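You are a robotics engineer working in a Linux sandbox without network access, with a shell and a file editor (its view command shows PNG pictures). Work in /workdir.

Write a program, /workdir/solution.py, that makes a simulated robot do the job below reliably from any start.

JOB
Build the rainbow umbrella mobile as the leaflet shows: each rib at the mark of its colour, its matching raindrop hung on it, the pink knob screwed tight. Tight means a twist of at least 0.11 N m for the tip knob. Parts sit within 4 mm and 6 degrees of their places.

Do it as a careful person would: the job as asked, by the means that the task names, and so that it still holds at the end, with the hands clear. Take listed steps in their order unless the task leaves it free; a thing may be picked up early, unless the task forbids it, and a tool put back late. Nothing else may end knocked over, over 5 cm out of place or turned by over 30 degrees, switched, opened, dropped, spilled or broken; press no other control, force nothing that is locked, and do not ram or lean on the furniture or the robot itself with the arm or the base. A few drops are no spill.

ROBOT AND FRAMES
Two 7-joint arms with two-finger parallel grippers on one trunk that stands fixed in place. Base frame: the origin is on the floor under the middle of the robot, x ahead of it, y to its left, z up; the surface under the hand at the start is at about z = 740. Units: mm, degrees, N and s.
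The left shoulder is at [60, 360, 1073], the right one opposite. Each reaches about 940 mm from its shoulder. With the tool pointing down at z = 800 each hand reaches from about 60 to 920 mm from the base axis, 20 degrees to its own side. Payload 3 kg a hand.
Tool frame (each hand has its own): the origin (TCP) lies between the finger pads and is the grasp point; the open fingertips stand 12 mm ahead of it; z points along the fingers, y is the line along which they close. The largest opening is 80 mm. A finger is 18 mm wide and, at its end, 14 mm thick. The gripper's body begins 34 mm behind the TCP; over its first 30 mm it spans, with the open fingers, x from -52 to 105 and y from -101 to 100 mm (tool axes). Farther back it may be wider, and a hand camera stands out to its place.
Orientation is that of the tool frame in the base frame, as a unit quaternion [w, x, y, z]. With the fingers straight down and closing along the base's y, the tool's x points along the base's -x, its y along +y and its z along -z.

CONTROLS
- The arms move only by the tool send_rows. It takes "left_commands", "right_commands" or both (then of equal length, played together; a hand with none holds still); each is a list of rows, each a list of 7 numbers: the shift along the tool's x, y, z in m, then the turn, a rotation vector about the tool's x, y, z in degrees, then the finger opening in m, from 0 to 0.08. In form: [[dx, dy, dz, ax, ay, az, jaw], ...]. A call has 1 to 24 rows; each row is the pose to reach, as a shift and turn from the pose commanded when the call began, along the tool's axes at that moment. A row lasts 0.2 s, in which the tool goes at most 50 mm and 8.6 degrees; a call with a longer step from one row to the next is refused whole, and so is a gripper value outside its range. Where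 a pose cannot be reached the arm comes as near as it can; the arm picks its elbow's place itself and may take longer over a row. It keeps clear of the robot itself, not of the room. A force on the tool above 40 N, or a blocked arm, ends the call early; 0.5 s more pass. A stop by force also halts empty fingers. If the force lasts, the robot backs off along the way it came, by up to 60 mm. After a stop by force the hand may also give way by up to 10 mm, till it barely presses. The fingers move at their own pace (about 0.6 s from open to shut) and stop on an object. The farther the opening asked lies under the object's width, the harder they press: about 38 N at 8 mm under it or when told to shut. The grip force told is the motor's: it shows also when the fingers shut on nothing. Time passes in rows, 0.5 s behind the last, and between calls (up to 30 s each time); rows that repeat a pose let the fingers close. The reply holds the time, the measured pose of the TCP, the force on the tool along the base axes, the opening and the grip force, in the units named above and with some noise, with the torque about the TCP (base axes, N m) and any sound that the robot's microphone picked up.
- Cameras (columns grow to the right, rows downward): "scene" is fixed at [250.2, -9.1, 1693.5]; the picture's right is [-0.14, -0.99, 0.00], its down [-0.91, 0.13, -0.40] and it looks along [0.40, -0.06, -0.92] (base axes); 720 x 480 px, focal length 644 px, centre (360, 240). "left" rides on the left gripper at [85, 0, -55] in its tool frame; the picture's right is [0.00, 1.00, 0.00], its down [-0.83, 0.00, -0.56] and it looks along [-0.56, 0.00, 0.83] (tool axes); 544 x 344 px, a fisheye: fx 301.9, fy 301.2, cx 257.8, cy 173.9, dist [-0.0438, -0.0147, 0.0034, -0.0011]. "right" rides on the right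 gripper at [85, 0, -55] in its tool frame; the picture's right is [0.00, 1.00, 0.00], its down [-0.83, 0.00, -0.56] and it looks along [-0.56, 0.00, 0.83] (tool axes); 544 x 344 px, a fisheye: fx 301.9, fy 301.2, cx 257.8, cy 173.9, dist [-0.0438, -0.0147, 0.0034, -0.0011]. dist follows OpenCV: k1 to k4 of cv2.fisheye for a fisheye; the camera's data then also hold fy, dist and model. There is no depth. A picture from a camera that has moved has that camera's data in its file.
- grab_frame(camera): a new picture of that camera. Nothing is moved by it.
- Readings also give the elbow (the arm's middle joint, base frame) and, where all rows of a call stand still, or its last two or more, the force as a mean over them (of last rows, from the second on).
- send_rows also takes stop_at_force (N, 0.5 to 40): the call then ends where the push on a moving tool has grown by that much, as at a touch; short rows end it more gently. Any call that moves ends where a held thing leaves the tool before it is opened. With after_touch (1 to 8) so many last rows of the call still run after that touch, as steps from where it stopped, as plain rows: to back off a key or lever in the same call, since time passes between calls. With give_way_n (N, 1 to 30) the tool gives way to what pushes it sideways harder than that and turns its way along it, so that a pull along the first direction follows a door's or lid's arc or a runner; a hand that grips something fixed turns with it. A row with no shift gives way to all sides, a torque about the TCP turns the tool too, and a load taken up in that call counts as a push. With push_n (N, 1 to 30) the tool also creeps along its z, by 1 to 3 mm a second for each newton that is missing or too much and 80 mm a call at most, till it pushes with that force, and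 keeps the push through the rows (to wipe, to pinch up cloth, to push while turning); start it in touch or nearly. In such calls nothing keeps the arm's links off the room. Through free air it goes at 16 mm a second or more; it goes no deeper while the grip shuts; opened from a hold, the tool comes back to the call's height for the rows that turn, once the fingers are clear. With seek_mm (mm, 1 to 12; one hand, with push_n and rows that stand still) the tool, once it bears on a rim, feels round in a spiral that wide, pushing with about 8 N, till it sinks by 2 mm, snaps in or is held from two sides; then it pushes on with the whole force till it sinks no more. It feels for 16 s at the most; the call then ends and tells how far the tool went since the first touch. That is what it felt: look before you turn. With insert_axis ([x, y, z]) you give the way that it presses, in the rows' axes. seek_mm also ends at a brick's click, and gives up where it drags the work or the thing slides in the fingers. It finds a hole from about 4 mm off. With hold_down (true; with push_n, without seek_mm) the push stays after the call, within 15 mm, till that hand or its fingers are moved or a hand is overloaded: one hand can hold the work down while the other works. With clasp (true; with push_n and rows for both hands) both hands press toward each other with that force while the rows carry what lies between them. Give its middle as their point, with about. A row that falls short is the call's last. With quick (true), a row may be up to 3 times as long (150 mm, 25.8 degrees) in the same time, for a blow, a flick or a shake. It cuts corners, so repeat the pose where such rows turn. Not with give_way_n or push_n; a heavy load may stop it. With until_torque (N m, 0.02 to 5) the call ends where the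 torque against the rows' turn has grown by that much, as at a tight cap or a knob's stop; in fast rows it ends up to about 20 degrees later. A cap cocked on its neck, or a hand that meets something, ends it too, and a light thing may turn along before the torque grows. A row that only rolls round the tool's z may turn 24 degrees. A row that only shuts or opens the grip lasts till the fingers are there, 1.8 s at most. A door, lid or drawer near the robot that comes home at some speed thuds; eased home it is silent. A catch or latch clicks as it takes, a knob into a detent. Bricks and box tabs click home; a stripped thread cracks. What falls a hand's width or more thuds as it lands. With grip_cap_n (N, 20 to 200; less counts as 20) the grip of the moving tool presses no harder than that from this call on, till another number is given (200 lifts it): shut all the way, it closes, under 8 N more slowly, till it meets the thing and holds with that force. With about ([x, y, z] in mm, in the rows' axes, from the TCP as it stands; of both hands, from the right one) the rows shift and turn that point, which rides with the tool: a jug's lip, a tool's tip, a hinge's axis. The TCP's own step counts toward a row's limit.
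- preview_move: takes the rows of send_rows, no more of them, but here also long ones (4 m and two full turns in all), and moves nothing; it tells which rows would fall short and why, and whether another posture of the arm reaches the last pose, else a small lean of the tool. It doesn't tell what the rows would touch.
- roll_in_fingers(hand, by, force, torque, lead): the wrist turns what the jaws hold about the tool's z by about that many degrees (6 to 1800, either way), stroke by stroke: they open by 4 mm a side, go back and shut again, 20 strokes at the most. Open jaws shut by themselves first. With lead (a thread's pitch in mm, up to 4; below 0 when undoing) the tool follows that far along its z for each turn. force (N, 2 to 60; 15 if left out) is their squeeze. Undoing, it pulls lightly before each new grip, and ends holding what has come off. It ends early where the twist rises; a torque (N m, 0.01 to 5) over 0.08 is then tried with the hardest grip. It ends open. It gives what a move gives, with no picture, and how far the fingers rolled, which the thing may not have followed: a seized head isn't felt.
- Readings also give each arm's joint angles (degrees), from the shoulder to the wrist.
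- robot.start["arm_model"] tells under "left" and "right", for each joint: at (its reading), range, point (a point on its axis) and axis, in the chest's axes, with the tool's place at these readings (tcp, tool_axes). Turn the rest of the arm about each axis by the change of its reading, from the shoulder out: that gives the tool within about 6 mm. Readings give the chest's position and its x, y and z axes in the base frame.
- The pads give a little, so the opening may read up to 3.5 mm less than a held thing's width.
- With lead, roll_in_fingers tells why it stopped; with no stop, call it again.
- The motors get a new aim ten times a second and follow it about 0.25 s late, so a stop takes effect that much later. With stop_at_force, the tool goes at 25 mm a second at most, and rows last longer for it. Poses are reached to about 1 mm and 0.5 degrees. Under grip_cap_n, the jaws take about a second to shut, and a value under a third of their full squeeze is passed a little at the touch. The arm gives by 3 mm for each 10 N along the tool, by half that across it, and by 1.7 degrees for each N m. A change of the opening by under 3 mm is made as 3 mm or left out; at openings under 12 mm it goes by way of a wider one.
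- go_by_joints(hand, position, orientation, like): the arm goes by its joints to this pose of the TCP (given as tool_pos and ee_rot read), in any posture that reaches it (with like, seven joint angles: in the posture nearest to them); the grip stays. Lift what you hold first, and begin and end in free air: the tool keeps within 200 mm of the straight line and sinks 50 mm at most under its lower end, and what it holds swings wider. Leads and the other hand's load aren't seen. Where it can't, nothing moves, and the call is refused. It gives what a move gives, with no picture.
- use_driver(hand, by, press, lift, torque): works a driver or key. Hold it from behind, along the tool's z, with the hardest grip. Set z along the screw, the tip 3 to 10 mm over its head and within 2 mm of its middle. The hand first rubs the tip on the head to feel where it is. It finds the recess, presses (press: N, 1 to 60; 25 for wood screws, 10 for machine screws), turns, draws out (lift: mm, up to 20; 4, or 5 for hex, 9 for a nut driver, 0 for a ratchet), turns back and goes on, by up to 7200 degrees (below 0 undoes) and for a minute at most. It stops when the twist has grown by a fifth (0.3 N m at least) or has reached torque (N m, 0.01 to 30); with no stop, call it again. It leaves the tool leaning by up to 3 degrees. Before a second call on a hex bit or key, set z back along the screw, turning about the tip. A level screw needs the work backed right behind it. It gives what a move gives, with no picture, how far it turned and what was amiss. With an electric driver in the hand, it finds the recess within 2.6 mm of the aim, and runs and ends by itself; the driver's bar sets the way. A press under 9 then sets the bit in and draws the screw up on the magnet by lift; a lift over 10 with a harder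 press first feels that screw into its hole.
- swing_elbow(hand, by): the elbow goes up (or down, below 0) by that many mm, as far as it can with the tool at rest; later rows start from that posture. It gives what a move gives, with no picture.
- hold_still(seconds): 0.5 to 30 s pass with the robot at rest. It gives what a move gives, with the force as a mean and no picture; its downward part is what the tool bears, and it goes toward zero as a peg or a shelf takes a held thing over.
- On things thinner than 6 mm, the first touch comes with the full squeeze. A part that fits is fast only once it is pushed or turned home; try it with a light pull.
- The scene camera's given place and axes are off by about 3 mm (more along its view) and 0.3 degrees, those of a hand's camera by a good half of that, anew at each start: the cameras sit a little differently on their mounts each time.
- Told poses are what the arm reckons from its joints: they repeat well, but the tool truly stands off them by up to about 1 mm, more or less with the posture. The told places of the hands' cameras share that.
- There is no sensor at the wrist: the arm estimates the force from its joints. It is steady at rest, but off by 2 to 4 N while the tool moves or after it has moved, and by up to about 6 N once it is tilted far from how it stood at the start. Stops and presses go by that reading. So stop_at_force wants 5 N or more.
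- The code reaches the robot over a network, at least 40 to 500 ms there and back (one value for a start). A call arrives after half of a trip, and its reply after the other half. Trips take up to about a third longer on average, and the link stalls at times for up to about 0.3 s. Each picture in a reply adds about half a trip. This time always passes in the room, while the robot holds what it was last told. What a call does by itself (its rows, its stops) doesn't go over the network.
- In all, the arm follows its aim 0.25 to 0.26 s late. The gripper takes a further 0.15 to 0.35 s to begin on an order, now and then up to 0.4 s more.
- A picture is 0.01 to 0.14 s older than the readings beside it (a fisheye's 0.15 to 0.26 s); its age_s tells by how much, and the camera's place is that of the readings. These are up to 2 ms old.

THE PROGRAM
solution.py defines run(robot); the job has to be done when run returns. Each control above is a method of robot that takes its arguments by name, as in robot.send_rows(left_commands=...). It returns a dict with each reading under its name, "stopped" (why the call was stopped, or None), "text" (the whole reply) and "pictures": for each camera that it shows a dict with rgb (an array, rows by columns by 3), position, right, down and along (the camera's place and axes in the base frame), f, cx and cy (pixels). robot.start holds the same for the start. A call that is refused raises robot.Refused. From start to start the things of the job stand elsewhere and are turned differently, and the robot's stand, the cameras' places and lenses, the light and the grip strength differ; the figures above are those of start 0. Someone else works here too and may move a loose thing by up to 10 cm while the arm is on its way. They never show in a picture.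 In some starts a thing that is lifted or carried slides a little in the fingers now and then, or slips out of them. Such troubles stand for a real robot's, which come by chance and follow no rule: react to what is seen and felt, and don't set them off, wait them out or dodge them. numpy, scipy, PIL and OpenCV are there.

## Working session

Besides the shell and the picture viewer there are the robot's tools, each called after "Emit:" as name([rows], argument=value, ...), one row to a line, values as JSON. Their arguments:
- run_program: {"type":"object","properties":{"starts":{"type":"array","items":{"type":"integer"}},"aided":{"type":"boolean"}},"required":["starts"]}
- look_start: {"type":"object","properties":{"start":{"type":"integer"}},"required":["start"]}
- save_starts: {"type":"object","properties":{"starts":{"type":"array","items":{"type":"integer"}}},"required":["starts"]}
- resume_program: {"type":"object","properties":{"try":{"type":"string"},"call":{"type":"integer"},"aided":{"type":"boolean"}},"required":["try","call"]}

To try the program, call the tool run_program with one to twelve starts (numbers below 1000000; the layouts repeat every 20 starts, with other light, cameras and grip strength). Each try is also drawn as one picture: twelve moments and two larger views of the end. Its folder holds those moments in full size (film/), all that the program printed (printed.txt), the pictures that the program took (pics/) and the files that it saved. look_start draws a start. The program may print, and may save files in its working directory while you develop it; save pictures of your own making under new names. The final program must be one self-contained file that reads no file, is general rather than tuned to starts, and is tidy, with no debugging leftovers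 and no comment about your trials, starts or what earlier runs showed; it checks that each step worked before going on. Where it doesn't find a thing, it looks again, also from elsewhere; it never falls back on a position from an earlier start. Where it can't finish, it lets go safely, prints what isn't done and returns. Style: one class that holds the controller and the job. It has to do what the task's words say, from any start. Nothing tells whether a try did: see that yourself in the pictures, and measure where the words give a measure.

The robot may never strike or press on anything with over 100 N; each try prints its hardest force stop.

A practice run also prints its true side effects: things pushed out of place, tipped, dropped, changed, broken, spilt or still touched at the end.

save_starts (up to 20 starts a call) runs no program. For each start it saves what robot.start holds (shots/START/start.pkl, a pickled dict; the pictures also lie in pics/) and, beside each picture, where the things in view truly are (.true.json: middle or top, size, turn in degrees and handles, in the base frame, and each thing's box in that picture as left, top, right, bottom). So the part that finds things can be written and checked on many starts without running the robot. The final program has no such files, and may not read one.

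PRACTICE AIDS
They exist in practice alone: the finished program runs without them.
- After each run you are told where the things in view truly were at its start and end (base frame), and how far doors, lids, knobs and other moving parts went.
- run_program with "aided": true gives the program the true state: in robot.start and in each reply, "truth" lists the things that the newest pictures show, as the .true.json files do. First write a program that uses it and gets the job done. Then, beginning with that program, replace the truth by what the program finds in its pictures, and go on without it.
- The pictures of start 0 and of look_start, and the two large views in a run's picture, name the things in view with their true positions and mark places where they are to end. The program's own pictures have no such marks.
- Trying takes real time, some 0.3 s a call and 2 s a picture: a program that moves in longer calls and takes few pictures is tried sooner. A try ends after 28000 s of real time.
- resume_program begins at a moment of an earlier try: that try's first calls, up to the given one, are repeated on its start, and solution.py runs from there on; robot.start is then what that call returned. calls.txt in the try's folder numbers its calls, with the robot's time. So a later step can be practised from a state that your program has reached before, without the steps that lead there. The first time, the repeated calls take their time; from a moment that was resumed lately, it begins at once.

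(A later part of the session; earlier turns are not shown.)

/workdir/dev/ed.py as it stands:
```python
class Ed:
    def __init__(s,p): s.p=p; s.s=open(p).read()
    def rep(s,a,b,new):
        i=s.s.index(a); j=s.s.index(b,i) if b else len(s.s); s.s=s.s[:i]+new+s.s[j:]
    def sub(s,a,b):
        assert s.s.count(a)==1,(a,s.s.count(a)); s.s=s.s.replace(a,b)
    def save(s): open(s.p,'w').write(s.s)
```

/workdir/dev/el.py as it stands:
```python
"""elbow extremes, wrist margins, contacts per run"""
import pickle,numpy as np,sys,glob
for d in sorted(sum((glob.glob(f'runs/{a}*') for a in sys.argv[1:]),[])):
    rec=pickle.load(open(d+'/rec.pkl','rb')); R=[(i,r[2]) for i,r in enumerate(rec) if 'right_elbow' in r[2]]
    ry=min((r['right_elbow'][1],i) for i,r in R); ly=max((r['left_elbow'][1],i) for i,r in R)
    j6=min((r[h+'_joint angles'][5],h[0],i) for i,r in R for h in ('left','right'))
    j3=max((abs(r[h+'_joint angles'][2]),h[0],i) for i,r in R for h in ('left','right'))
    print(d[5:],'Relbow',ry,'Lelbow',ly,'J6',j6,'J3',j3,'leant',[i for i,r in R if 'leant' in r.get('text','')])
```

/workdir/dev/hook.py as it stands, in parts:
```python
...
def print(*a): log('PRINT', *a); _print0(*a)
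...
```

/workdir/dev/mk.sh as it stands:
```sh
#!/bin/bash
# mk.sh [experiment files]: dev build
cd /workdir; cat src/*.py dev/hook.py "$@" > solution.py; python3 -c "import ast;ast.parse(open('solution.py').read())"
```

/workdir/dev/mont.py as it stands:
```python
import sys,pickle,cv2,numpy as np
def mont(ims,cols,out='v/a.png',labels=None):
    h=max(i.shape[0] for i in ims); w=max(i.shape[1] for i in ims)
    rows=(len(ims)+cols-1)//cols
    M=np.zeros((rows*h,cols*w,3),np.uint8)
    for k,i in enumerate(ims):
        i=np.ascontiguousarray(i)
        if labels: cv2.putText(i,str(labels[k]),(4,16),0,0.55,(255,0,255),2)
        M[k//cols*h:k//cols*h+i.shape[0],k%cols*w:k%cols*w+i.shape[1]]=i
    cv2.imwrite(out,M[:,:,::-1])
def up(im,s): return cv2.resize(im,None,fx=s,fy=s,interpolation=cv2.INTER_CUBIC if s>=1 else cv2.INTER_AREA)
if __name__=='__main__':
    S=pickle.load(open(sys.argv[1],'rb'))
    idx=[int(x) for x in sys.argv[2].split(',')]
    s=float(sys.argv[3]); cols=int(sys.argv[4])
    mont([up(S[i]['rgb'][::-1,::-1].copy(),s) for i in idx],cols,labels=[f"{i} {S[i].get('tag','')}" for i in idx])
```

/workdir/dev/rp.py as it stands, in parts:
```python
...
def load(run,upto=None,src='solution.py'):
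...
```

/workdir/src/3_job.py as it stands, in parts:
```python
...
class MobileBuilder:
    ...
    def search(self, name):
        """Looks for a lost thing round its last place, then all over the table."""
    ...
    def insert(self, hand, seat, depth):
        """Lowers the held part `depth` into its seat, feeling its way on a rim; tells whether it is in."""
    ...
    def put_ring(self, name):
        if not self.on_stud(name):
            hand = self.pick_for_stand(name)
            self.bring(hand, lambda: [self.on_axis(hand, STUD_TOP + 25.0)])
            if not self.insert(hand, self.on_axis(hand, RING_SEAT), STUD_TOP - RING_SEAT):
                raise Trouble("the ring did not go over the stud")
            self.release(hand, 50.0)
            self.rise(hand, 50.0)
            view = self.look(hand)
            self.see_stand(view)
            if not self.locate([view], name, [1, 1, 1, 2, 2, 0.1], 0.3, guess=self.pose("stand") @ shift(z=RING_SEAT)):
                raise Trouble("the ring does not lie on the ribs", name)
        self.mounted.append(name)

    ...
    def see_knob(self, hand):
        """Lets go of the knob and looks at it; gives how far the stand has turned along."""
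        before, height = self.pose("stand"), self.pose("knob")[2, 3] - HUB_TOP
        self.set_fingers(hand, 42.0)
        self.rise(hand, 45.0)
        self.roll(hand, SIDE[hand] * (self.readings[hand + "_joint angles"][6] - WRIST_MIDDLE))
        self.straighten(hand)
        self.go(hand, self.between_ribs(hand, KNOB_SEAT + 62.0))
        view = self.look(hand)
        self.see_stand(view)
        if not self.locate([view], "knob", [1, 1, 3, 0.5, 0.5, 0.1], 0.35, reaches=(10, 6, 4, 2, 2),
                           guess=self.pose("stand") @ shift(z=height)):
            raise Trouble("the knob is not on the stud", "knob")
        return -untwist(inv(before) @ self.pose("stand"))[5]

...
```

View /workdir/v/a.png

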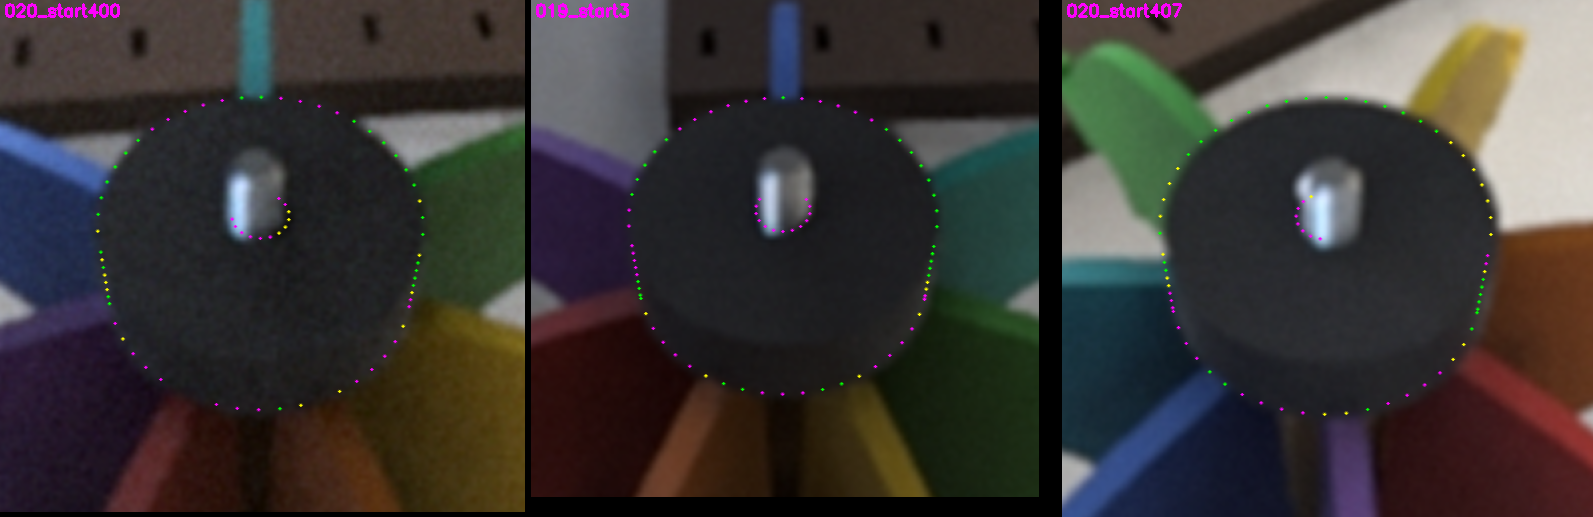

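```bash
cd /workdir; python3 - <<'E'
import sys; sys.path.insert(0,'dev')
from ed import Ed
e=Ed('src/3_job.py')
e.sub('[1, 1, 1, 2, 2, 0.1], 0.3, guess','[1, 1, 1, 2, 2, 0.1], 0.2, guess')
e.sub('[1, 1, 3, 0.5, 0.5, 0.1], 0.35,','[1, 1, 3, 0.5, 0.5, 0.1], 0.25,')
e.save()
E
dev/mk.sh; du -sh runs; df -h . | tail -1
```

```text
6.9G	runs
/dev/vda        252G  8.5G   73G  11% /
```

Emit:
run_program(starts=[500,501,502,503,504,505,506,507,508,509])

```text
start 500: the program ran to its end; ended at 1100 s after 533 calls; force stops 0; side effects: none; picture: runs/033_start500/film.png
truly, at the start (base frame, mm): mobile stand middle [576.0, -27.0, 824.0], turned 145.0 degrees; umbrella rib middle [495.0, 183.0, 779.0], turned 90.0 degrees; raindrop pendant middle [600.0, -287.0, 784.0], turned -90.0 degrees; umbrella rib middle [600.0, 183.0, 779.0], turned 90.0 degrees; raindrop pendant middle [664.0, -287.0, 784.0], turned -90.0 degrees; umbrella rib middle [705.0, 183.0, 779.0], turned 90.0 degrees; raindrop pendant middle [504.0, -223.0, 784.0], turned -90.0 degrees; umbrella rib middle [565.0, 183.0, 779.0], turned 90.0 degrees; raindrop pendant middle [568.0, -223.0, 784.0], turned -90.0 degrees; umbrella rib middle [670.0, 183.0, 779.0], turned 90.0 degrees; raindrop pendant middle [632.0, -223.0, 784.0], turned -90.0 degrees; umbrella rib middle [530.0, 183.0, 779.0], turned 90.0 degrees; raindrop pendant middle [696.0, -223.0, 784.0], turned -90.0 degrees; umbrella rib middle [635.0, 183.0, 779.0], turned 90.0 degrees; raindrop pendant middle [536.0, -287.0, 784.0], turned -90.0 degrees; crown ring middle [430.0, -223.0, 746.0], turned -35.0 degrees
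truly, at the end (base frame, mm): mobile stand middle [551.0, -43.0, 824.0], turned -134.0 degrees; umbrella rib middle [610.0, -62.0, 850.0], turned -19.0 degrees; raindrop pendant middle [649.0, -75.0, 821.0], turned -108.0 degrees; umbrella rib middle [603.0, -9.0, 850.0], turned 33.0 degrees; raindrop pendant middle [638.0, 13.0, 821.0], turned -59.0 degrees; umbrella rib middle [558.0, 19.0, 850.0], turned 84.0 degrees; raindrop pendant middle [562.0, 60.0, 821.0], turned 176.0 degrees; umbrella rib middle [507.0, 1.0, 850.0], turned 136.0 degrees; raindrop pendant middle [478.0, 30.0, 821.0], turned -131.0 degrees; umbrella rib middle [490.0, -49.0, 850.0], turned -174.0 degrees; raindrop pendant middle [448.0, -54.0, 821.0], turned -83.0 degrees; umbrella rib middle [519.0, -95.0, 850.0], turned -121.0 degrees; raindrop pendant middle [497.0, -131.0, 821.0], turned -31.0 degrees; umbrella rib middle [573.0, -101.0, 849.0], turned -69.0 degrees; raindrop pendant middle [588.0, -140.0, 821.0], turned -158.0 degrees; crown ring middle [552.0, -42.0, 892.0], turned 149.0 degrees
orange raindrop: the orange raindrop does not hang on its rib
orange raindrop: the stand was in the way of the orange raindrop

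start 501: the program ran to its end; ended at 1053 s after 479 calls; force stops 0; side effects: none; picture: runs/033_start501/film.png
truly, at the start (base frame, mm): mobile stand middle [661.0, -86.0, 824.0], turned 44.0 degrees; umbrella rib middle [495.0, 183.0, 779.0], turned 90.0 degrees; raindrop pendant middle [600.0, -287.0, 784.0], turned -90.0 degrees; umbrella rib middle [600.0, 183.0, 779.0], turned 90.0 degrees; raindrop pendant middle [664.0, -287.0, 784.0], turned -90.0 degrees; umbrella rib middle [705.0, 183.0, 779.0], turned 90.0 degrees; raindrop pendant middle [504.0, -223.0, 784.0], turned -90.0 degrees; umbrella rib middle [565.0, 183.0, 779.0], turned 90.0 degrees; raindrop pendant middle [568.0, -223.0, 784.0], turned -90.0 degrees; umbrella rib middle [670.0, 183.0, 779.0], turned 90.0 degrees; raindrop pendant middle [632.0, -223.0, 784.0], turned -90.0 degrees; umbrella rib middle [530.0, 183.0, 779.0], turned 90.0 degrees; raindrop pendant middle [696.0, -223.0, 784.0], turned -90.0 degrees; umbrella rib middle [635.0, 183.0, 779.0], turned 90.0 degrees; raindrop pendant middle [536.0, -287.0, 784.0], turned -90.0 degrees; crown ring middle [567.0, 61.0, 746.0], turned 117.0 degrees
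truly, at the end (base frame, mm): mobile stand middle [546.0, -35.0, 824.0], turned -125.0 degrees; umbrella rib middle [607.0, -45.0, 850.0], turned -9.0 degrees; raindrop pendant middle [648.0, -52.0, 821.0], turned -98.0 degrees; umbrella rib middle [592.0, 7.0, 850.0], turned 43.0 degrees; raindrop pendant middle [623.0, 35.0, 821.0], turned -47.0 degrees; umbrella rib middle [542.0, 27.0, 850.0], turned 94.0 degrees; raindrop pendant middle [539.0, 69.0, 821.0], turned -177.0 degrees; umbrella rib middle [496.0, 1.0, 850.0], turned 144.0 degrees; raindrop pendant middle [462.0, 25.0, 821.0], turned -125.0 degrees; umbrella rib middle [487.0, -53.0, 849.0], turned -164.0 degrees; raindrop pendant middle [447.0, -64.0, 821.0], turned -72.0 degrees; umbrella rib middle [523.0, -92.0, 850.0], turned -113.0 degrees; raindrop pendant middle [507.0, -131.0, 821.0], turned -20.0 degrees; umbrella rib middle [576.0, -89.0, 849.0], turned -61.0 degrees; raindrop pendant middle [596.0, -125.0, 821.0], turned -152.0 degrees; crown ring middle [546.0, -36.0, 892.0], turned 8.0 degrees
red rib: the stand has been moved
red rib: the red rib has slipped out
yellow raindrop: the yellow raindrop hangs askew

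start 502: the program ran to its end; ended at 1690 s after 648 calls; force stops 0; side effects: none; picture: runs/033_start502/film.png
truly, at the start (base frame, mm): mobile stand middle [694.0, -203.0, 824.0], turned -7.0 degrees; umbrella rib middle [545.0, 83.0, 779.0], turned 90.0 degrees; raindrop pendant middle [650.0, -387.0, 784.0], turned -90.0 degrees; umbrella rib middle [650.0, 83.0, 779.0], turned 90.0 degrees; raindrop pendant middle [714.0, -387.0, 784.0], turned -90.0 degrees; umbrella rib middle [755.0, 83.0, 779.0], turned 90.0 degrees; raindrop pendant middle [554.0, -323.0, 784.0], turned -90.0 degrees; umbrella rib middle [615.0, 83.0, 779.0], turned 90.0 degrees; raindrop pendant middle [618.0, -323.0, 784.0], turned -90.0 degrees; umbrella rib middle [720.0, 83.0, 779.0], turned 90.0 degrees; raindrop pendant middle [682.0, -323.0, 784.0], turned -90.0 degrees; umbrella rib middle [580.0, 83.0, 779.0], turned 90.0 degrees; raindrop pendant middle [746.0, -323.0, 784.0], turned -90.0 degrees; umbrella rib middle [685.0, 83.0, 779.0], turned 90.0 degrees; raindrop pendant middle [586.0, -387.0, 784.0], turned -90.0 degrees; crown ring middle [623.0, -31.0, 746.0], turned -62.0 degrees
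truly, at the end (base frame, mm): mobile stand middle [593.0, -139.0, 824.0], turned -13.0 degrees; umbrella rib middle [579.0, -79.0, 850.0], turned 103.0 degrees; raindrop pendant middle [569.0, -38.0, 821.0], turned -166.0 degrees; umbrella rib middle [537.0, -112.0, 850.0], turned 154.0 degrees; raindrop pendant middle [499.0, -94.0, 821.0], turned 67.0 degrees; umbrella rib middle [537.0, -167.0, 850.0], turned -154.0 degrees; raindrop pendant middle [501.0, -185.0, 821.0], turned 117.0 degrees; umbrella rib middle [580.0, -200.0, 850.0], turned -103.0 degrees; raindrop pendant middle [571.0, -240.0, 821.0], turned -13.0 degrees; umbrella rib middle [632.0, -188.0, 850.0], turned -51.0 degrees; raindrop pendant middle [658.0, -220.0, 821.0], turned 39.0 degrees; umbrella rib middle [655.0, -139.0, 850.0], turned 0.0 degrees; raindrop pendant middle [697.0, -139.0, 821.0], turned -91.0 degrees; umbrella rib middle [631.0, -90.0, 849.0], turned 52.0 degrees; raindrop pendant middle [658.0, -58.0, 821.0], turned -38.0 degrees; crown ring middle [594.0, -140.0, 892.0], turned -81.0 degrees
yellow rib: the yellow rib did not go in
red raindrop: the red raindrop has slipped out
red raindrop: there is no way to take the red raindrop
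red raindrop: there is no way to take the red raindrop
yellow raindrop: the yellow raindrop has slipped out
yellow raindrop: the stand was in the way of the yellow raindrop
red raindrop: there is no way to take the red raindrop
red raindrop: there is no way to take the red raindrop
teal raindrop: the teal raindrop has slipped out
red raindrop: the red raindrop hangs askew

start 503: the program ran to its end; ended at 965 s after 448 calls; force stops 0; side effects: none; picture: runs/033_start503/film.png
truly, at the start (base frame, mm): mobile stand middle [729.0, -33.0, 824.0], turned 63.0 degrees; umbrella rib middle [545.0, 183.0, 779.0], turned 90.0 degrees; raindrop pendant middle [650.0, -287.0, 784.0], turned -90.0 degrees; umbrella rib middle [650.0, 183.0, 779.0], turned 90.0 degrees; raindrop pendant middle [714.0, -287.0, 784.0], turned -90.0 degrees; umbrella rib middle [755.0, 183.0, 779.0], turned 90.0 degrees; raindrop pendant middle [554.0, -223.0, 784.0], turned -90.0 degrees; umbrella rib middle [615.0, 183.0, 779.0], turned 90.0 degrees; raindrop pendant middle [618.0, -223.0, 784.0], turned -90.0 degrees; umbrella rib middle [720.0, 183.0, 779.0], turned 90.0 degrees; raindrop pendant middle [682.0, -223.0, 784.0], turned -90.0 degrees; umbrella rib middle [580.0, 183.0, 779.0], turned 90.0 degrees; raindrop pendant middle [746.0, -223.0, 784.0], turned -90.0 degrees; umbrella rib middle [685.0, 183.0, 779.0], turned 90.0 degrees; raindrop pendant middle [586.0, -287.0, 784.0], turned -90.0 degrees; crown ring middle [520.0, 54.0, 746.0], turned -22.0 degrees
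truly, at the end (base frame, mm): mobile stand middle [565.0, -42.0, 824.0], turned -82.0 degrees; umbrella rib middle [617.0, -8.0, 850.0], turned 33.0 degrees; raindrop pendant middle [651.0, 14.0, 821.0], turned -57.0 degrees; umbrella rib middle [571.0, 20.0, 850.0], turned 85.0 degrees; raindrop pendant middle [575.0, 62.0, 821.0], turned 171.0 degrees; umbrella rib middle [520.0, 0.0, 849.0], turned 137.0 degrees; raindrop pendant middle [490.0, 29.0, 821.0], turned -133.0 degrees; umbrella rib middle [504.0, -51.0, 850.0], turned -172.0 degrees; raindrop pendant middle [462.0, -57.0, 821.0], turned -84.0 degrees; umbrella rib middle [533.0, -95.0, 850.0], turned -122.0 degrees; raindrop pendant middle [511.0, -131.0, 821.0], turned -32.0 degrees; umbrella rib middle [587.0, -100.0, 849.0], turned -70.0 degrees; raindrop pendant middle [602.0, -139.0, 821.0], turned -162.0 degrees; umbrella rib middle [624.0, -61.0, 850.0], turned -17.0 degrees; raindrop pendant middle [664.0, -73.0, 821.0], turned -105.0 degrees; crown ring middle [565.0, -43.0, 892.0], turned -144.0 degrees
mobile: not in place: yellow raindrop

start 504: the program ran to its end; ended at 972 s after 439 calls; force stops 0; side effects: none; picture: runs/033_start504/film.png
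truly, at the start (base frame, mm): mobile stand middle [531.0, -134.0, 824.0], turned -175.0 degrees; umbrella rib middle [445.0, 133.0, 779.0], turned 90.0 degrees; raindrop pendant middle [550.0, -337.0, 784.0], turned -90.0 degrees; umbrella rib middle [550.0, 133.0, 779.0], turned 90.0 degrees; raindrop pendant middle [614.0, -337.0, 784.0], turned -90.0 degrees; umbrella rib middle [655.0, 133.0, 779.0], turned 90.0 degrees; raindrop pendant middle [454.0, -273.0, 784.0], turned -90.0 degrees; umbrella rib middle [515.0, 133.0, 779.0], turned 90.0 degrees; raindrop pendant middle [518.0, -273.0, 784.0], turned -90.0 degrees; umbrella rib middle [620.0, 133.0, 779.0], turned 90.0 degrees; raindrop pendant middle [582.0, -273.0, 784.0], turned -90.0 degrees; umbrella rib middle [480.0, 133.0, 779.0], turned 90.0 degrees; raindrop pendant middle [646.0, -273.0, 784.0], turned -90.0 degrees; umbrella rib middle [585.0, 133.0, 779.0], turned 90.0 degrees; raindrop pendant middle [486.0, -337.0, 784.0], turned -90.0 degrees; crown ring middle [412.0, 1.0, 746.0], turned -65.0 degrees
truly, at the end (base frame, mm): mobile stand middle [492.0, -90.0, 824.0], turned 117.0 degrees; umbrella rib middle [455.0, -139.0, 850.0], turned -127.0 degrees; raindrop pendant middle [430.0, -172.0, 821.0], turned -40.0 degrees; umbrella rib middle [507.0, -150.0, 850.0], turned -76.0 degrees; raindrop pendant middle [517.0, -191.0, 821.0], turned -168.0 degrees; umbrella rib middle [549.0, -116.0, 850.0], turned -25.0 degrees; raindrop pendant middle [587.0, -133.0, 821.0], turned -115.0 degrees; umbrella rib middle [548.0, -62.0, 850.0], turned 26.0 degrees; raindrop pendant middle [585.0, -44.0, 821.0], turned -60.0 degrees; umbrella rib middle [505.0, -29.0, 849.0], turned 78.0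 degrees; raindrop pendant middle [513.0, 12.0, 821.0], turned -11.0 degrees; umbrella rib middle [453.0, -42.0, 850.0], turned 129.0 degrees; raindrop pendant middle [426.0, -9.0, 821.0], turned -142.0 degrees; umbrella rib middle [430.0, -91.0, 849.0], turned -179.0 degrees; raindrop pendant middle [388.0, -92.0, 821.0], turned -87.0 degrees; crown ring middle [493.0, -89.0, 892.0], turned -101.0 degrees

start 505: the program ran to its end; ended at 812 s after 403 calls; force stops 0; side effects: none; picture: runs/033_start505/film.png
truly, at the start (base frame, mm): mobile stand middle [622.0, -4.0, 824.0], turned -161.0 degrees; umbrella rib middle [495.0, 183.0, 779.0], turned 90.0 degrees; raindrop pendant middle [600.0, -287.0, 784.0], turned -90.0 degrees; umbrella rib middle [600.0, 183.0, 779.0], turned 90.0 degrees; raindrop pendant middle [664.0, -287.0, 784.0], turned -90.0 degrees; umbrella rib middle [705.0, 183.0, 779.0], turned 90.0 degrees; raindrop pendant middle [504.0, -223.0, 784.0], turned -90.0 degrees; umbrella rib middle [565.0, 183.0, 779.0], turned 90.0 degrees; raindrop pendant middle [568.0, -223.0, 784.0], turned -90.0 degrees; umbrella rib middle [670.0, 183.0, 779.0], turned 90.0 degrees; raindrop pendant middle [632.0, -223.0, 784.0], turned -90.0 degrees; umbrella rib middle [530.0, 183.0, 779.0], turned 90.0 degrees; raindrop pendant middle [696.0, -223.0, 784.0], turned -90.0 degrees; umbrella rib middle [635.0, 183.0, 779.0], turned 90.0 degrees; raindrop pendant middle [536.0, -287.0, 784.0], turned -90.0 degrees; crown ring middle [760.0, 34.0, 746.0], turned 20.0 degrees
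truly, at the end (base frame, mm): mobile stand middle [552.0, -38.0, 824.0], turned 83.0 degrees; umbrella rib middle [494.0, -59.0, 850.0], turned -161.0 degrees; raindrop pendant middle [454.0, -73.0, 821.0], turned -71.0 degrees; umbrella rib middle [532.0, -97.0, 850.0], turned -109.0 degrees; raindrop pendant middle [518.0, -137.0, 821.0], turned -20.0 degrees; umbrella rib middle [584.0, -92.0, 850.0], turned -59.0 degrees; raindrop pendant middle [606.0, -128.0, 821.0], turned -149.0 degrees; umbrella rib middle [614.0, -46.0, 849.0], turned -6.0 degrees; raindrop pendant middle [655.0, -50.0, 821.0], turned -95.0 degrees; umbrella rib middle [596.0, 5.0, 850.0], turned 44.0 degrees; raindrop pendant middle [626.0, 34.0, 821.0], turned -46.0 degrees; umbrella rib middle [545.0, 23.0, 849.0], turned 97.0 degrees; raindrop pendant middle [540.0, 65.0, 821.0], turned -176.0 degrees; umbrella rib middle [499.0, -5.0, 849.0], turned 148.0 degrees; raindrop pendant middle [464.0, 17.0, 821.0], turned -123.0 degrees; crown ring middle [552.0, -39.0, 892.0], turned -162.0 degrees

start 506: the program ran to its end; ended at 1051 s after 445 calls; force stops 0; side effects: none; picture: runs/033_start506/film.png
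truly, at the start (base frame, mm): mobile stand middle [696.0, -31.0, 824.0], turned 31.0 degrees; umbrella rib middle [495.0, 183.0, 779.0], turned 90.0 degrees; raindrop pendant middle [600.0, -287.0, 784.0], turned -90.0 degrees; umbrella rib middle [600.0, 183.0, 779.0], turned 90.0 degrees; raindrop pendant middle [664.0, -287.0, 784.0], turned -90.0 degrees; umbrella rib middle [705.0, 183.0, 779.0], turned 90.0 degrees; raindrop pendant middle [504.0, -223.0, 784.0], turned -90.0 degrees; umbrella rib middle [565.0, 183.0, 779.0], turned 90.0 degrees; raindrop pendant middle [568.0, -223.0, 784.0], turned -90.0 degrees; umbrella rib middle [670.0, 183.0, 779.0], turned 90.0 degrees; raindrop pendant middle [632.0, -223.0, 784.0], turned -90.0 degrees; umbrella rib middle [530.0, 183.0, 779.0], turned 90.0 degrees; raindrop pendant middle [696.0, -223.0, 784.0], turned -90.0 degrees; umbrella rib middle [635.0, 183.0, 779.0], turned 90.0 degrees; raindrop pendant middle [536.0, -287.0, 784.0], turned -90.0 degrees; crown ring middle [470.0, -44.0, 746.0], turned 167.0 degrees
truly, at the end (base frame, mm): mobile stand middle [557.0, -38.0, 824.0], turned -75.0 degrees; umbrella rib middle [604.0, 1.0, 850.0], turned 40.0 degrees; raindrop pendant middle [636.0, 29.0, 821.0], turned -50.0 degrees; umbrella rib middle [554.0, 24.0, 850.0], turned 92.0 degrees; raindrop pendant middle [553.0, 66.0, 821.0], turned -175.0 degrees; umbrella rib middle [507.0, -1.0, 849.0], turned 144.0 degrees; raindrop pendant middle [473.0, 23.0, 821.0], turned -126.0 degrees; umbrella rib middle [496.0, -53.0, 850.0], turned -166.0 degrees; raindrop pendant middle [456.0, -63.0, 821.0], turned -76.0 degrees; umbrella rib middle [531.0, -95.0, 850.0], turned -115.0 degrees; raindrop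 pendant middle [513.0, -133.0, 821.0], turned -25.0 degrees; umbrella rib middle [585.0, -93.0, 850.0], turned -63.0 degrees; raindrop pendant middle [605.0, -131.0, 821.0], turned -153.0 degrees; umbrella rib middle [618.0, -49.0, 849.0], turned -9.0 degrees; raindrop pendant middle [659.0, -56.0, 821.0], turned -102.0 degrees; crown ring middle [556.0, -39.0, 892.0], turned 103.0 degrees

start 507: the program ran to its end; ended at 952 s after 468 calls; force stops 1, the hardest at 40 N; side effects: none; picture: runs/033_start507/film.png
truly, at the start (base frame, mm): mobile stand middle [665.0, -96.0, 824.0], turned 156.0 degrees; umbrella rib middle [595.0, 133.0, 779.0], turned 90.0 degrees; raindrop pendant middle [700.0, -337.0, 784.0], turned -90.0 degrees; umbrella rib middle [700.0, 133.0, 779.0], turned 90.0 degrees; raindrop pendant middle [764.0, -337.0, 784.0], turned -90.0 degrees; umbrella rib middle [805.0, 133.0, 779.0], turned 90.0 degrees; raindrop pendant middle [604.0, -273.0, 784.0], turned -90.0 degrees; umbrella rib middle [665.0, 133.0, 779.0], turned 90.0 degrees; raindrop pendant middle [668.0, -273.0, 784.0], turned -90.0 degrees; umbrella rib middle [770.0, 133.0, 779.0], turned 90.0 degrees; raindrop pendant middle [732.0, -273.0, 784.0], turned -90.0 degrees; umbrella rib middle [630.0, 133.0, 779.0], turned 90.0 degrees; raindrop pendant middle [796.0, -273.0, 784.0], turned -90.0 degrees; umbrella rib middle [735.0, 133.0, 779.0], turned 90.0 degrees; raindrop pendant middle [636.0, -337.0, 784.0], turned -90.0 degrees; crown ring middle [538.0, -11.0, 746.0], turned 65.0 degrees
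truly, at the end (base frame, mm): mobile stand middle [597.0, -82.0, 824.0], turned 98.0 degrees; umbrella rib middle [546.0, -117.0, 850.0], turned -146.0 degrees; raindrop pendant middle [511.0, -141.0, 821.0], turned -56.0 degrees; umbrella rib middle [592.0, -144.0, 850.0], turned -96.0 degrees; raindrop pendant middle [587.0, -185.0, 821.0], turned 171.0 degrees; umbrella rib middle [642.0, -125.0, 850.0], turned -44.0 degrees; raindrop pendant middle [672.0, -154.0, 821.0], turned -134.0 degrees; umbrella rib middle [659.0, -74.0, 850.0], turned 8.0 degrees; raindrop pendant middle [700.0, -68.0, 821.0], turned -82.0 degrees; umbrella rib middle [629.0, -29.0, 850.0], turned 59.0 degrees; raindrop pendant middle [650.0, 6.0, 821.0], turned -29.0 degrees; umbrella rib middle [575.0, -24.0, 849.0], turned 111.0 degrees; raindrop pendant middle [560.0, 15.0, 821.0], turned -158.0 degrees; umbrella rib middle [538.0, -64.0, 849.0], turned 163.0 degrees; raindrop pendant middle [497.0, -52.0, 821.0], turned -107.0 degrees; crown ring middle [597.0, -82.0, 892.0], turned -96.0 degrees
ring: the fingers met something at the ring
teal raindrop: the teal raindrop hangs askew

start 508: the program ran to its end; ended at 954 s after 480 calls; force stops 0; side effects: none; picture: runs/033_start508/film.png
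truly, at the start (base frame, mm): mobile stand middle [625.0, -15.0, 824.0], turned 160.0 degrees; umbrella rib middle [495.0, 183.0, 779.0], turned 90.0 degrees; raindrop pendant middle [600.0, -287.0, 784.0], turned -90.0 degrees; umbrella rib middle [600.0, 183.0, 779.0], turned 90.0 degrees; raindrop pendant middle [664.0, -287.0, 784.0], turned -90.0 degrees; umbrella rib middle [705.0, 183.0, 779.0], turned 90.0 degrees; raindrop pendant middle [504.0, -223.0, 784.0], turned -90.0 degrees; umbrella rib middle [565.0, 183.0, 779.0], turned 90.0 degrees; raindrop pendant middle [568.0, -223.0, 784.0], turned -90.0 degrees; umbrella rib middle [670.0, 183.0, 779.0], turned 90.0 degrees; raindrop pendant middle [632.0, -223.0, 784.0], turned -90.0 degrees; umbrella rib middle [530.0, 183.0, 779.0], turned 90.0 degrees; raindrop pendant middle [696.0, -223.0, 784.0], turned -90.0 degrees; umbrella rib middle [635.0, 183.0, 779.0], turned 90.0 degrees; raindrop pendant middle [536.0, -287.0, 784.0], turned -90.0 degrees; crown ring middle [758.0, -37.0, 746.0], turned 47.0 degrees
truly, at the end (base frame, mm): mobile stand middle [560.0, -50.0, 824.0], turned 104.0 degrees; umbrella rib middle [513.0, -89.0, 850.0], turned -141.0 degrees; raindrop pendant middle [481.0, -115.0, 821.0], turned -52.0 degrees; umbrella rib middle [561.0, -112.0, 850.0], turned -89.0 degrees; raindrop pendant middle [562.0, -153.0, 821.0], turned -179.0 degrees; umbrella rib middle [609.0, -89.0, 850.0], turned -39.0 degrees; raindrop pendant middle [640.0, -114.0, 821.0], turned -132.0 degrees; umbrella rib middle [620.0, -35.0, 850.0], turned 14.0 degrees; raindrop pendant middle [659.0, -25.0, 821.0], turned -73.0 degrees; umbrella rib middle [586.0, 7.0, 850.0], turned 66.0 degrees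; raindrop pendant middle [602.0, 44.0, 821.0], turned -24.0 degrees; umbrella rib middle [533.0, 6.0, 850.0], turned 117.0 degrees; raindrop pendant middle [514.0, 42.0, 821.0], turned -154.0 degrees; umbrella rib middle [500.0, -37.0, 850.0], turned 168.0 degrees; raindrop pendant middle [458.0, -28.0, 821.0], turned -102.0 degrees; crown ring middle [560.0, -50.0, 892.0], turned 73.0 degrees
red raindrop: the red raindrop hangs askew
blue raindrop: the blue raindrop is not to be seen
purple raindrop: the purple raindrop is not to be seen

start 509: the program ran to its end; ended at 1117 s after 516 calls; force stops 0; side effects: none; picture: runs/033_start509/film.png
truly, at the start (base frame, mm): mobile stand middle [647.0, -72.0, 824.0], turned 136.0 degrees; umbrella rib middle [545.0, 183.0, 779.0], turned 90.0 degrees; raindrop pendant middle [650.0, -287.0, 784.0], turned -90.0 degrees; umbrella rib middle [650.0, 183.0, 779.0], turned 90.0 degrees; raindrop pendant middle [714.0, -287.0, 784.0], turned -90.0 degrees; umbrella rib middle [755.0, 183.0, 779.0], turned 90.0 degrees; raindrop pendant middle [554.0, -223.0, 784.0], turned -90.0 degrees; umbrella rib middle [615.0, 183.0, 779.0], turned 90.0 degrees; raindrop pendant middle [618.0, -223.0, 784.0], turned -90.0 degrees; umbrella rib middle [720.0, 183.0, 779.0], turned 90.0 degrees; raindrop pendant middle [682.0, -223.0, 784.0], turned -90.0 degrees; umbrella rib middle [580.0, 183.0, 779.0], turned 90.0 degrees; raindrop pendant middle [746.0, -223.0, 784.0], turned -90.0 degrees; umbrella rib middle [685.0, 183.0, 779.0], turned 90.0 degrees; raindrop pendant middle [586.0, -287.0, 784.0], turned -90.0 degrees; crown ring middle [797.0, 49.0, 746.0], turned -55.0 degrees
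truly, at the end (base frame, mm): mobile stand middle [551.0, -42.0, 824.0], turned 91.0 degrees; umbrella rib middle [496.0, -70.0, 850.0], turned -153.0 degrees; raindrop pendant middle [459.0, -89.0, 821.0], turned -63.0 degrees; umbrella rib middle [539.0, -103.0, 850.0], turned -102.0 degrees; raindrop pendant middle [530.0, -144.0, 821.0], turned -12.0 degrees; umbrella rib middle [591.0, -90.0, 850.0], turned -50.0 degrees; raindrop pendant middle [617.0, -121.0, 821.0], turned -137.0 degrees; umbrella rib middle [613.0, -41.0, 850.0], turned 1.0 degrees; raindrop pendant middle [655.0, -40.0, 821.0], turned -89.0 degrees; umbrella rib middle [589.0, 7.0, 850.0], turned 53.0 degrees; raindrop pendant middle [614.0, 40.0, 821.0], turned -39.0 degrees; umbrella rib middle [536.0, 18.0, 850.0], turned 104.0 degrees; raindrop pendant middle [526.0, 57.0, 821.0], turned -165.0 degrees; umbrella rib middle [495.0, -16.0, 849.0], turned 155.0 degrees; raindrop pendant middle [457.0, 2.0, 821.0], turned -114.0 degrees; crown ring middle [551.0, -42.0, 892.0], turned -175.0 degrees
green raindrop: the green raindrop has slipped out
teal raindrop: the teal raindrop hangs askew
```

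```bash
cd /workdir; python3 dev/el.py 033; grep -n -B28 "does not hang" runs/033_start500/log.txt | grep -v "head pan" | sed "s/{'stop_at_force': \([0-9]*\).0}/f\1/; s/  */ /g" | cut -c1-170
```

```text
033_start500 Relbow (-392.0, 306) Lelbow (485.1, 178) J6 (5.0, 'r', 183) J3 (32.9, 'l', 372) leant []
033_start501 Relbow (-396.1, 49) Lelbow (514.0, 70) J6 (6.7, 'r', 420) J3 (33.4, 'l', 166) leant []
033_start502 Relbow (-421.1, 223) Lelbow (468.0, 549) J6 (1.8, 'r', 504) J3 (37.2, 'l', 157) leant []
033_start503 Relbow (-380.0, 22) Lelbow (462.1, 241) J6 (9.5, 'r', 352) J3 (41.3, 'l', 277) leant []
033_start504 Relbow (-407.8, 409) Lelbow (507.9, 196) J6 (7.4, 'r', 282) J3 (38.5, 'r', 409) leant []
033_start505 Relbow (-377.0, 99) Lelbow (407.1, 272) J6 (5.2, 'r', 264) J3 (25.3, 'r', 230) leant []
033_start506 Relbow (-381.2, 63) Lelbow (394.0, 371) J6 (6.7, 'r', 333) J3 (34.5, 'l', 114) leant []
033_start507 Relbow (-399.0, 20) Lelbow (502.0, 208) J6 (3.1, 'r', 293) J3 (26.3, 'r', 260) leant []
033_start508 Relbow (-381.1, 39) Lelbow (465.9, 188) J6 (1.6, 'r', 261) J3 (42.8, 'l', 395) leant []
033_start509 Relbow (-380.1, 389) Lelbow (431.1, 273) J6 (3.1, 'r', 286) J3 (56.5, 'l', 400) leant []
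490- fit153 raindrop 1 x6 v1 d [-0.21 1.09 -3.48 0.08 -0.04 0.24] share 0.93 n 406 at [ 664.5 -287.9 786.9 -90.2 -0.1 0. ]
491- fit154 raindrop 1 x1 v1 d [-0.02 -0.16 0.01 -0.11 -0.08 0.09] share 0.87 n 72 at [ 664.3 -287.9 786.9 -90.1 -0.1 -0.1]
492-#286 send r 13 f8 p [ 664.8 -288.2 822.5] F [-0.7 0.8 0.5] M 0.01 w 18.0 t 678.3 
493-#287 send r 2 p [ 664.7 -288.2 822.6] F [-0.9 1. 0.8] M 0.03 w 4.0 t 679.6 
494-#288 send r 4 p [ 664.5 -288. 846.9] F [ 2.2 -0.1 -0.3] M -0.19 w 4.0 t 681.0 
495-#289 send r 7 p [ 664.8 -288.1 1026.3] F [-0.2 0. 0.9] M -0.07 w 4.0 t 683.0 
496-#290 send r 10 p [ 664.4 33.1 1025.6] F [0.6 1.3 0.3] M -0.12 w 4.0 t 685.5 
497-#291 picture right
498- fit155 stand None x11 v1 d [-3.09 1.41 0.26 -0.04 0.02 -0.13] share 0.64 n 610 at [548.6 -37.8 828.3 -18.4 0. -0. ]
499- fit156 stand None x1 v1 d [ 0.99 0.07 -0.05 0. 0. 0.04] share 0.42 n 16 at [549.6 -38. 828.2 -18.4 0. -0. ]
500- far end [-0.19 -0. -0.11]
501- fit157 rib 1 x1 v1 d [ 0.55 0.12 0.02 0.74 -0.12 -0.2 ] share 0.78 n 109 at [566.6 -26. 828.2 32.8 1.4 0.7]
502-#292 send r 9 p [662.6 34.9 861.5] F [-0.4 -0.6 0.2] M 0.01 w 4.0 t 688.2 
503-#293 picture right
504- fit158 rib 1 x1 v2 d [-0.68 0.13 -1.56 0.56 1.43 0.77] share 0.71 n 199 at [565.6 -26.6 826.7 33.8 3. 0.6]
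505- far end [0.49 0. 0.28]
506- far end [0.49 0. 0.28]
507-#294 send r 4 f8 p [658.3 34.7 856.8] F [ 0.2 -0.5 1.2] M -0.15 w 4.0 t 689.6 
508-#295 send r 3 p [657.5 34. 858. ] F [-0.1 -1.6 -0.5] M -0.2 w 4.0 t 690.8 
509-#296 send r 3 p [657. 35. 857.1] F [ 0.9 -1.1 -1.3] M -0.21 w 4.0 t 692.0 
510-#297 send r 21 f7 p [643.2 25.3 861.5] F [ 4.7 0.4 -0.9] M -0.05 w 4.0 t 696.7 
511-#298 picture right
512- fit159 rib 1 x1 v1 d [-11.95 0.79 0.49 -0.12 -0.04 0.03] share 0.55 n 57 at [555.2 -32.6 827.8 33.8 2.9 0.5]
513-#299 send r 8 f7 p [639.5 21.7 853.9] F [ 1.5 -1.9 -0.3] M -0.08 w 4.0 t 699.0 
514-#300 send r 2 p [639.5 21.6 853.9] F [ 0.9 -2.7 -0.4] M -0.09 w 11.9 t 700.5 
515-#301 send r 5 p [650.2 28.9 891.8] F [ 0.6 -1.8 -0.4] M -0.13 w 22.0 t 702.1 
516-#302 picture right
517- fit160 raindrop 1 x1 v1 d [ 0. -0. 0. 0. -0. -0.] share 0.00 n 0 at [632.4 18.1 820.3 -56.2 0. 0. ]
518:PRINT orange raindrop: the orange raindrop does not hang on its rib
```

```bash
cd /workdir; grep -n -B12 -A25 "met something" runs/033_start507/log.txt | grep -v "head pan" | sed "s/{'stop_at_force': \([0-9]*\).0}/f\1/; s/  */ /g" | cut -c1-200 | head -45; grep -n -B8 "not to be seen" runs/033_start508/log.txt | grep -v "head pan" | sed "s/  */ /g" | cut -c1-170
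```

```text
45-#18 send r 15 f8 p [ 639.5 -428.9 885.9] F [-1.8 -1. -0.7] M 0.22 w 25.0 t 33.4 
46-#19 send r 14 f8 p [ 639.6 -429.2 816.4] F [-1.4 -0.5 0.4] M 0.13 w 25.0 t 36.7 
47-#20 send r 14 f8 p [ 639.9 -429.4 755.5] F [-1.5 -1.5 1.2] M 0.15 w 25.0 t 40.1 STOP stopped in row 14 (right hand): the force on the tool changed by as much as was asked; the
48-#21 send r 2 p [ 640. -429.4 755.5] F [-1.6 -1.6 1.3] M 0.11 w 39.1 t 41.3 
49-===== clear_site ring
50-#22 send r 7 p [ 639.5 -429.8 960.3] F [ 0.3 -0.2 0.6] M -0.06 w 50.0 t 43.4 
51-#23 send r 12 p [538.1 -10.7 959.4] F [-0.9 0.3 1.3] M 0.1 w 50.0 t 46.4 
52-#24 go_b r 0 {'hand': 'right', 'position': [538.1, -10.7, 959.4], 'orientation': [0.0, -0.706, 0.708, 0.001], 'like': [36.11170659588054, 15.9, 0.0, 116.2, -7.3, 49.1, -48.8]} p [538.7 -11.1 959.7]
53-#25 send r 6 p [537.9 -11. 804.3] F [0.2 0.3 1.4] M 0.01 w 50.0 t 49.2 
54-#26 picture right
55- fit25 ring 8 x1 v1 d [ 0.85 -0.71 0.22 0. 0. -0. ] share 1.00 n 82 at [538.9 -11.5 740.2 -0. 0. 0. ]
56-#27 send r 12 f8 p [538.5 -10.2 793.4] F [-0.2 0.1 0.4] M 0.08 w 50.0 t 50.9 STOP stopped in row 5 (right hand): the force on the tool changed by as much as was asked; the 
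57:PRINT ring: the fingers met something at the ring
58-#28 send r 2 p [538. -11.2 793.4] F [ 1.1 -0.3 2.1] M 0.01 w 58.1 t 52.0 
59-#29 send r 6 p [537.3 -10.8 823. ] F [-0.6 -0.7 0.9] M -0.22 w 58.1 t 53.8 
60-#30 send r 14 p [538.1 -10.2 960.5] F [-0.6 -1.1 1.1] M -0.19 w 58.1 t 57.1 
61-#31 send r 18 p [506.2 11. 964.5] F [-1. 1. 0.9] M 0.15 w 79.9 t 61.3 
62-#32 picture right
63-#33 send r 12 p [510.9 -40.7 965.5] F [-1.5 0.2 1.8] M 0.02 w 79.9 t 64.3 
64-#34 picture right
65-#35 send r 12 p [562.7 -44.1 964.7] F [-0.5 -0.2 0.7] M -0.06 w 79.9 t 67.3 
66-#36 picture right
67-#37 send r 12 p [574.6 6.5 964.8] F [-1. 0.3 0.5] M -0.04 w 79.9 t 70.3 
68-#38 go_b r 0 {'hand': 'right', 'position': [574.6, 6.5, 964.8], 'orientation': [0.0, 0.974, 0.226, -0.001], 'like': [35.44410350475742, 21.8, 0.0, 106.6, -8.6, 53.1, -165.1]} p [574.5 6.6 965.2] F 
69-#39 picture right
70- fit26 ring 8 x1 v4 d [ 3.15 6.57 0.01 -0. 0. -0. ] share 0.15 n 15 at [597.1 316.6 740. -0. 0. -0. ]
71- fit27 ring 8 x1 v4 d [ 5.8 -4.47 0.04 0. 0. 0. ] share 0.32 n 52 at [ 963.8 -178.5 740. 0. 0. 0. ]
72- fit28 ring 8 x1 v4 d [-8.18 11.73 -0.05 0. 0. -0. ] share 0.00 n 0 at [ 795.8 -364.3 740. -0. 0. 0. ]
73- fit29 ring 8 x1 v4 d [-4.85 2.81 -0.01 0. -0. -0. ] share 0.67 n 10 at [891.2 144.8 740. -0. -0. 0. ]
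74- fit30 ring 8 x1 v4 d [-9.9 4.23 -0.03 0. 0. -0. ] share 0.00 n 0 at [ 814.1 -295.8 740. -0. 0. 0. ]
75- fit31 ring 8 x1 v4 d [-3.13 -2.24 -0.6 0. -0. -0. ] share 0.88 n 288 at [538.9 -10.2 739.4 -0. -0. 0. ]
76- fit32 ring 8 x1 v4 d [-10.82 2.09 -0.02 -0. -0. 0. ] share 0.29 n 41 at [723.2 -53.9 740. 0. -0. -0. ]
77- fit33 ring 8 x1 v4 d [-4.49 -3.51 -0.01 -0. -0. 0. ] share 0.00 n 0 at [849.5 154.5 740. 0. -0. -0. ]
78-#40 send r 4 p [539. -10.5 959.6] F [-0.2 -0.4 -0.1] M -0.02 w 50.0 t 73.5 
79-#41 send r 6 p [538.9 -10.5 804.1] F [ 0.6 -0.2 1.2] M 0.12 w 50.0 t 75.3 
80-#42 picture right
81- fit34 ring 8 x1 v1 d [ 1.34 -0.03 0.18 -0. 0. -0. ] share 0.95 n 78 at [540.2 -10.3 740.2 -0. 0. -0. ]
82-#43 send r 12 f8 p [540.5 -9.9 755. ] F [-1. 0.6 0.7] M 0.07 w 50.0 t 78.4 
610-ASKEW teal raindrop 1.8 [-2.79 0.1 -0.14]
611-===== hang_raindrop blue raindrop
612-#368 send r 4 p [605.9 66.3 959.5] F [ 0.1 1.8 -1.8] M 0.2 w 17.6 t 746.7 
613-#369 send r 12 p [ 701.6 -222.6 958.6] F [-1.2 1.1 0.3] M 0.18 w 17.6 t 749.6 
614-#370 send r 5 p [ 698.9 -223.2 867.8] F [ 1.5 -0.6 0.3] M 0.28 w 17.6 t 751.2 
615-#371 picture right
616- fit173 raindrop 5 x2 v1 d [ 1.47 -0.88 0.18 -0. -0. 0.21] share 0.33 n 47 at [ 699. -224.5 782.6 -89.6 -0. -0. ]
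617- fit174 raindrop 5 x1 v1 d [-0.01 -0.4 0. 0.63 -0.02 0.17] share 0.00 n 0 at [ 699.5 -223. 782.4 -89.6 -0. 0.6]
618:PRINT blue raindrop: the blue raindrop is not to be seen
--
690-ASKEW blue raindrop 1.9 [-2.37 -0.21 0.05]
691-===== hang_raindrop purple raindrop
692-#414 send r 4 p [498.5 61.1 959. ] F [ 0.6 -0.2 -1.1] M 0.13 w 17.6 t 829.1 
693-#415 send r 12 p [ 540.2 -287.6 961.7] F [-0.1 -0.5 -2.1] M 0.16 w 17.6 t 832.1 
694-#416 send r 5 p [ 540.2 -288.1 867.6] F [0.2 1.4 0.1] M 0.17 w 17.6 t 833.6 
695-#417 picture right
696- fit200 raindrop 6 x1 v1 d [ 0. 0. 0. -0. 0. 0.] share 0.00 n 0 at [ 540.1 -287.7 782.5 -89.8 -0. -0. ]
697- fit201 raindrop 6 x1 v1 d [ 0. 0. 0. -0. 0. 0.] share 0.00 n 0 at [ 540.1 -287.7 782.5 -89.8 -0. -0. ]
698:PRINT purple raindrop: the purple raindrop is not to be seen
```

```bash
cd /workdir; python3 - <<'E'
import pickle
rec=pickle.load(open('runs/033_start507/rec.pkl','rb'))
print(rec[27][2]['text']); print(rec[27][2]['stopped'])
import re
last=None
for i,r in enumerate(rec):
    m=re.search(r'stops so far.*',r[2].get('text',''))
    if m and m[0]!=last: print(i,m[0],r[2].get('stopped')); last=m[0]
E
python3 dev/rp.py pics 033_start500 291,293,298,302 2 1.4
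```

```text
clock: 50.9
left_tool_pos: [338.4, 338.2, 1128.9]
left_ee_rot: [0.001, -0.001, 1.0, 0.002]
left_ft_force: [-0.8, 1.0, 0.4]
left_moment: [-0.05, -0.19, -0.09]
left_grip_width: 79.9
left_grip_force: 0.0
left_joint angles: [4.9, -52.8, -0.2, 154.0, -0.4, 78.6, 4.9]
left_elbow: [-141.1, 377.2, 1330.1]
right_tool_pos: [538.5, -10.2, 793.4]
right_ee_rot: [0.003, -0.705, 0.709, -0.001]
right_ft_force: [-0.2, 0.1, 0.4]
right_moment: [-0.14, 0.02, 0.08]
right_grip_width: 50.0
right_grip_force: 0.0
right_joint angles: [30.7, 33.3, 5.2, 117.1, -6.0, 29.5, -49.5]
right_elbow: [264.0, -230.2, 1292.0]
right joints allow a turn about the tool's z of: [210.0, -190.0]
chest position: [-0.2, -0.0, 1072.9]
chest axes: [[1.0, 0.0, 0.0001], [0.0, 1.0, 0.0], [-0.0001, 0.0, 1.0]]
stopped in row 5 (right hand): the force on the tool changed by as much as was asked; the commanded pose now lies on the row's line, as far along as the tool got
stopped in row 5 (right hand): the force on the tool changed by as much as was asked; the commanded pose now lies on the row's line, as far along as the tool got
454 stops so far: 1, the hardest at 40 N stopped in row 2 (right hand): the force on the tool passed its limit at 40 N (the readings are from after the stop); the commanded pose is now the measured one
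```

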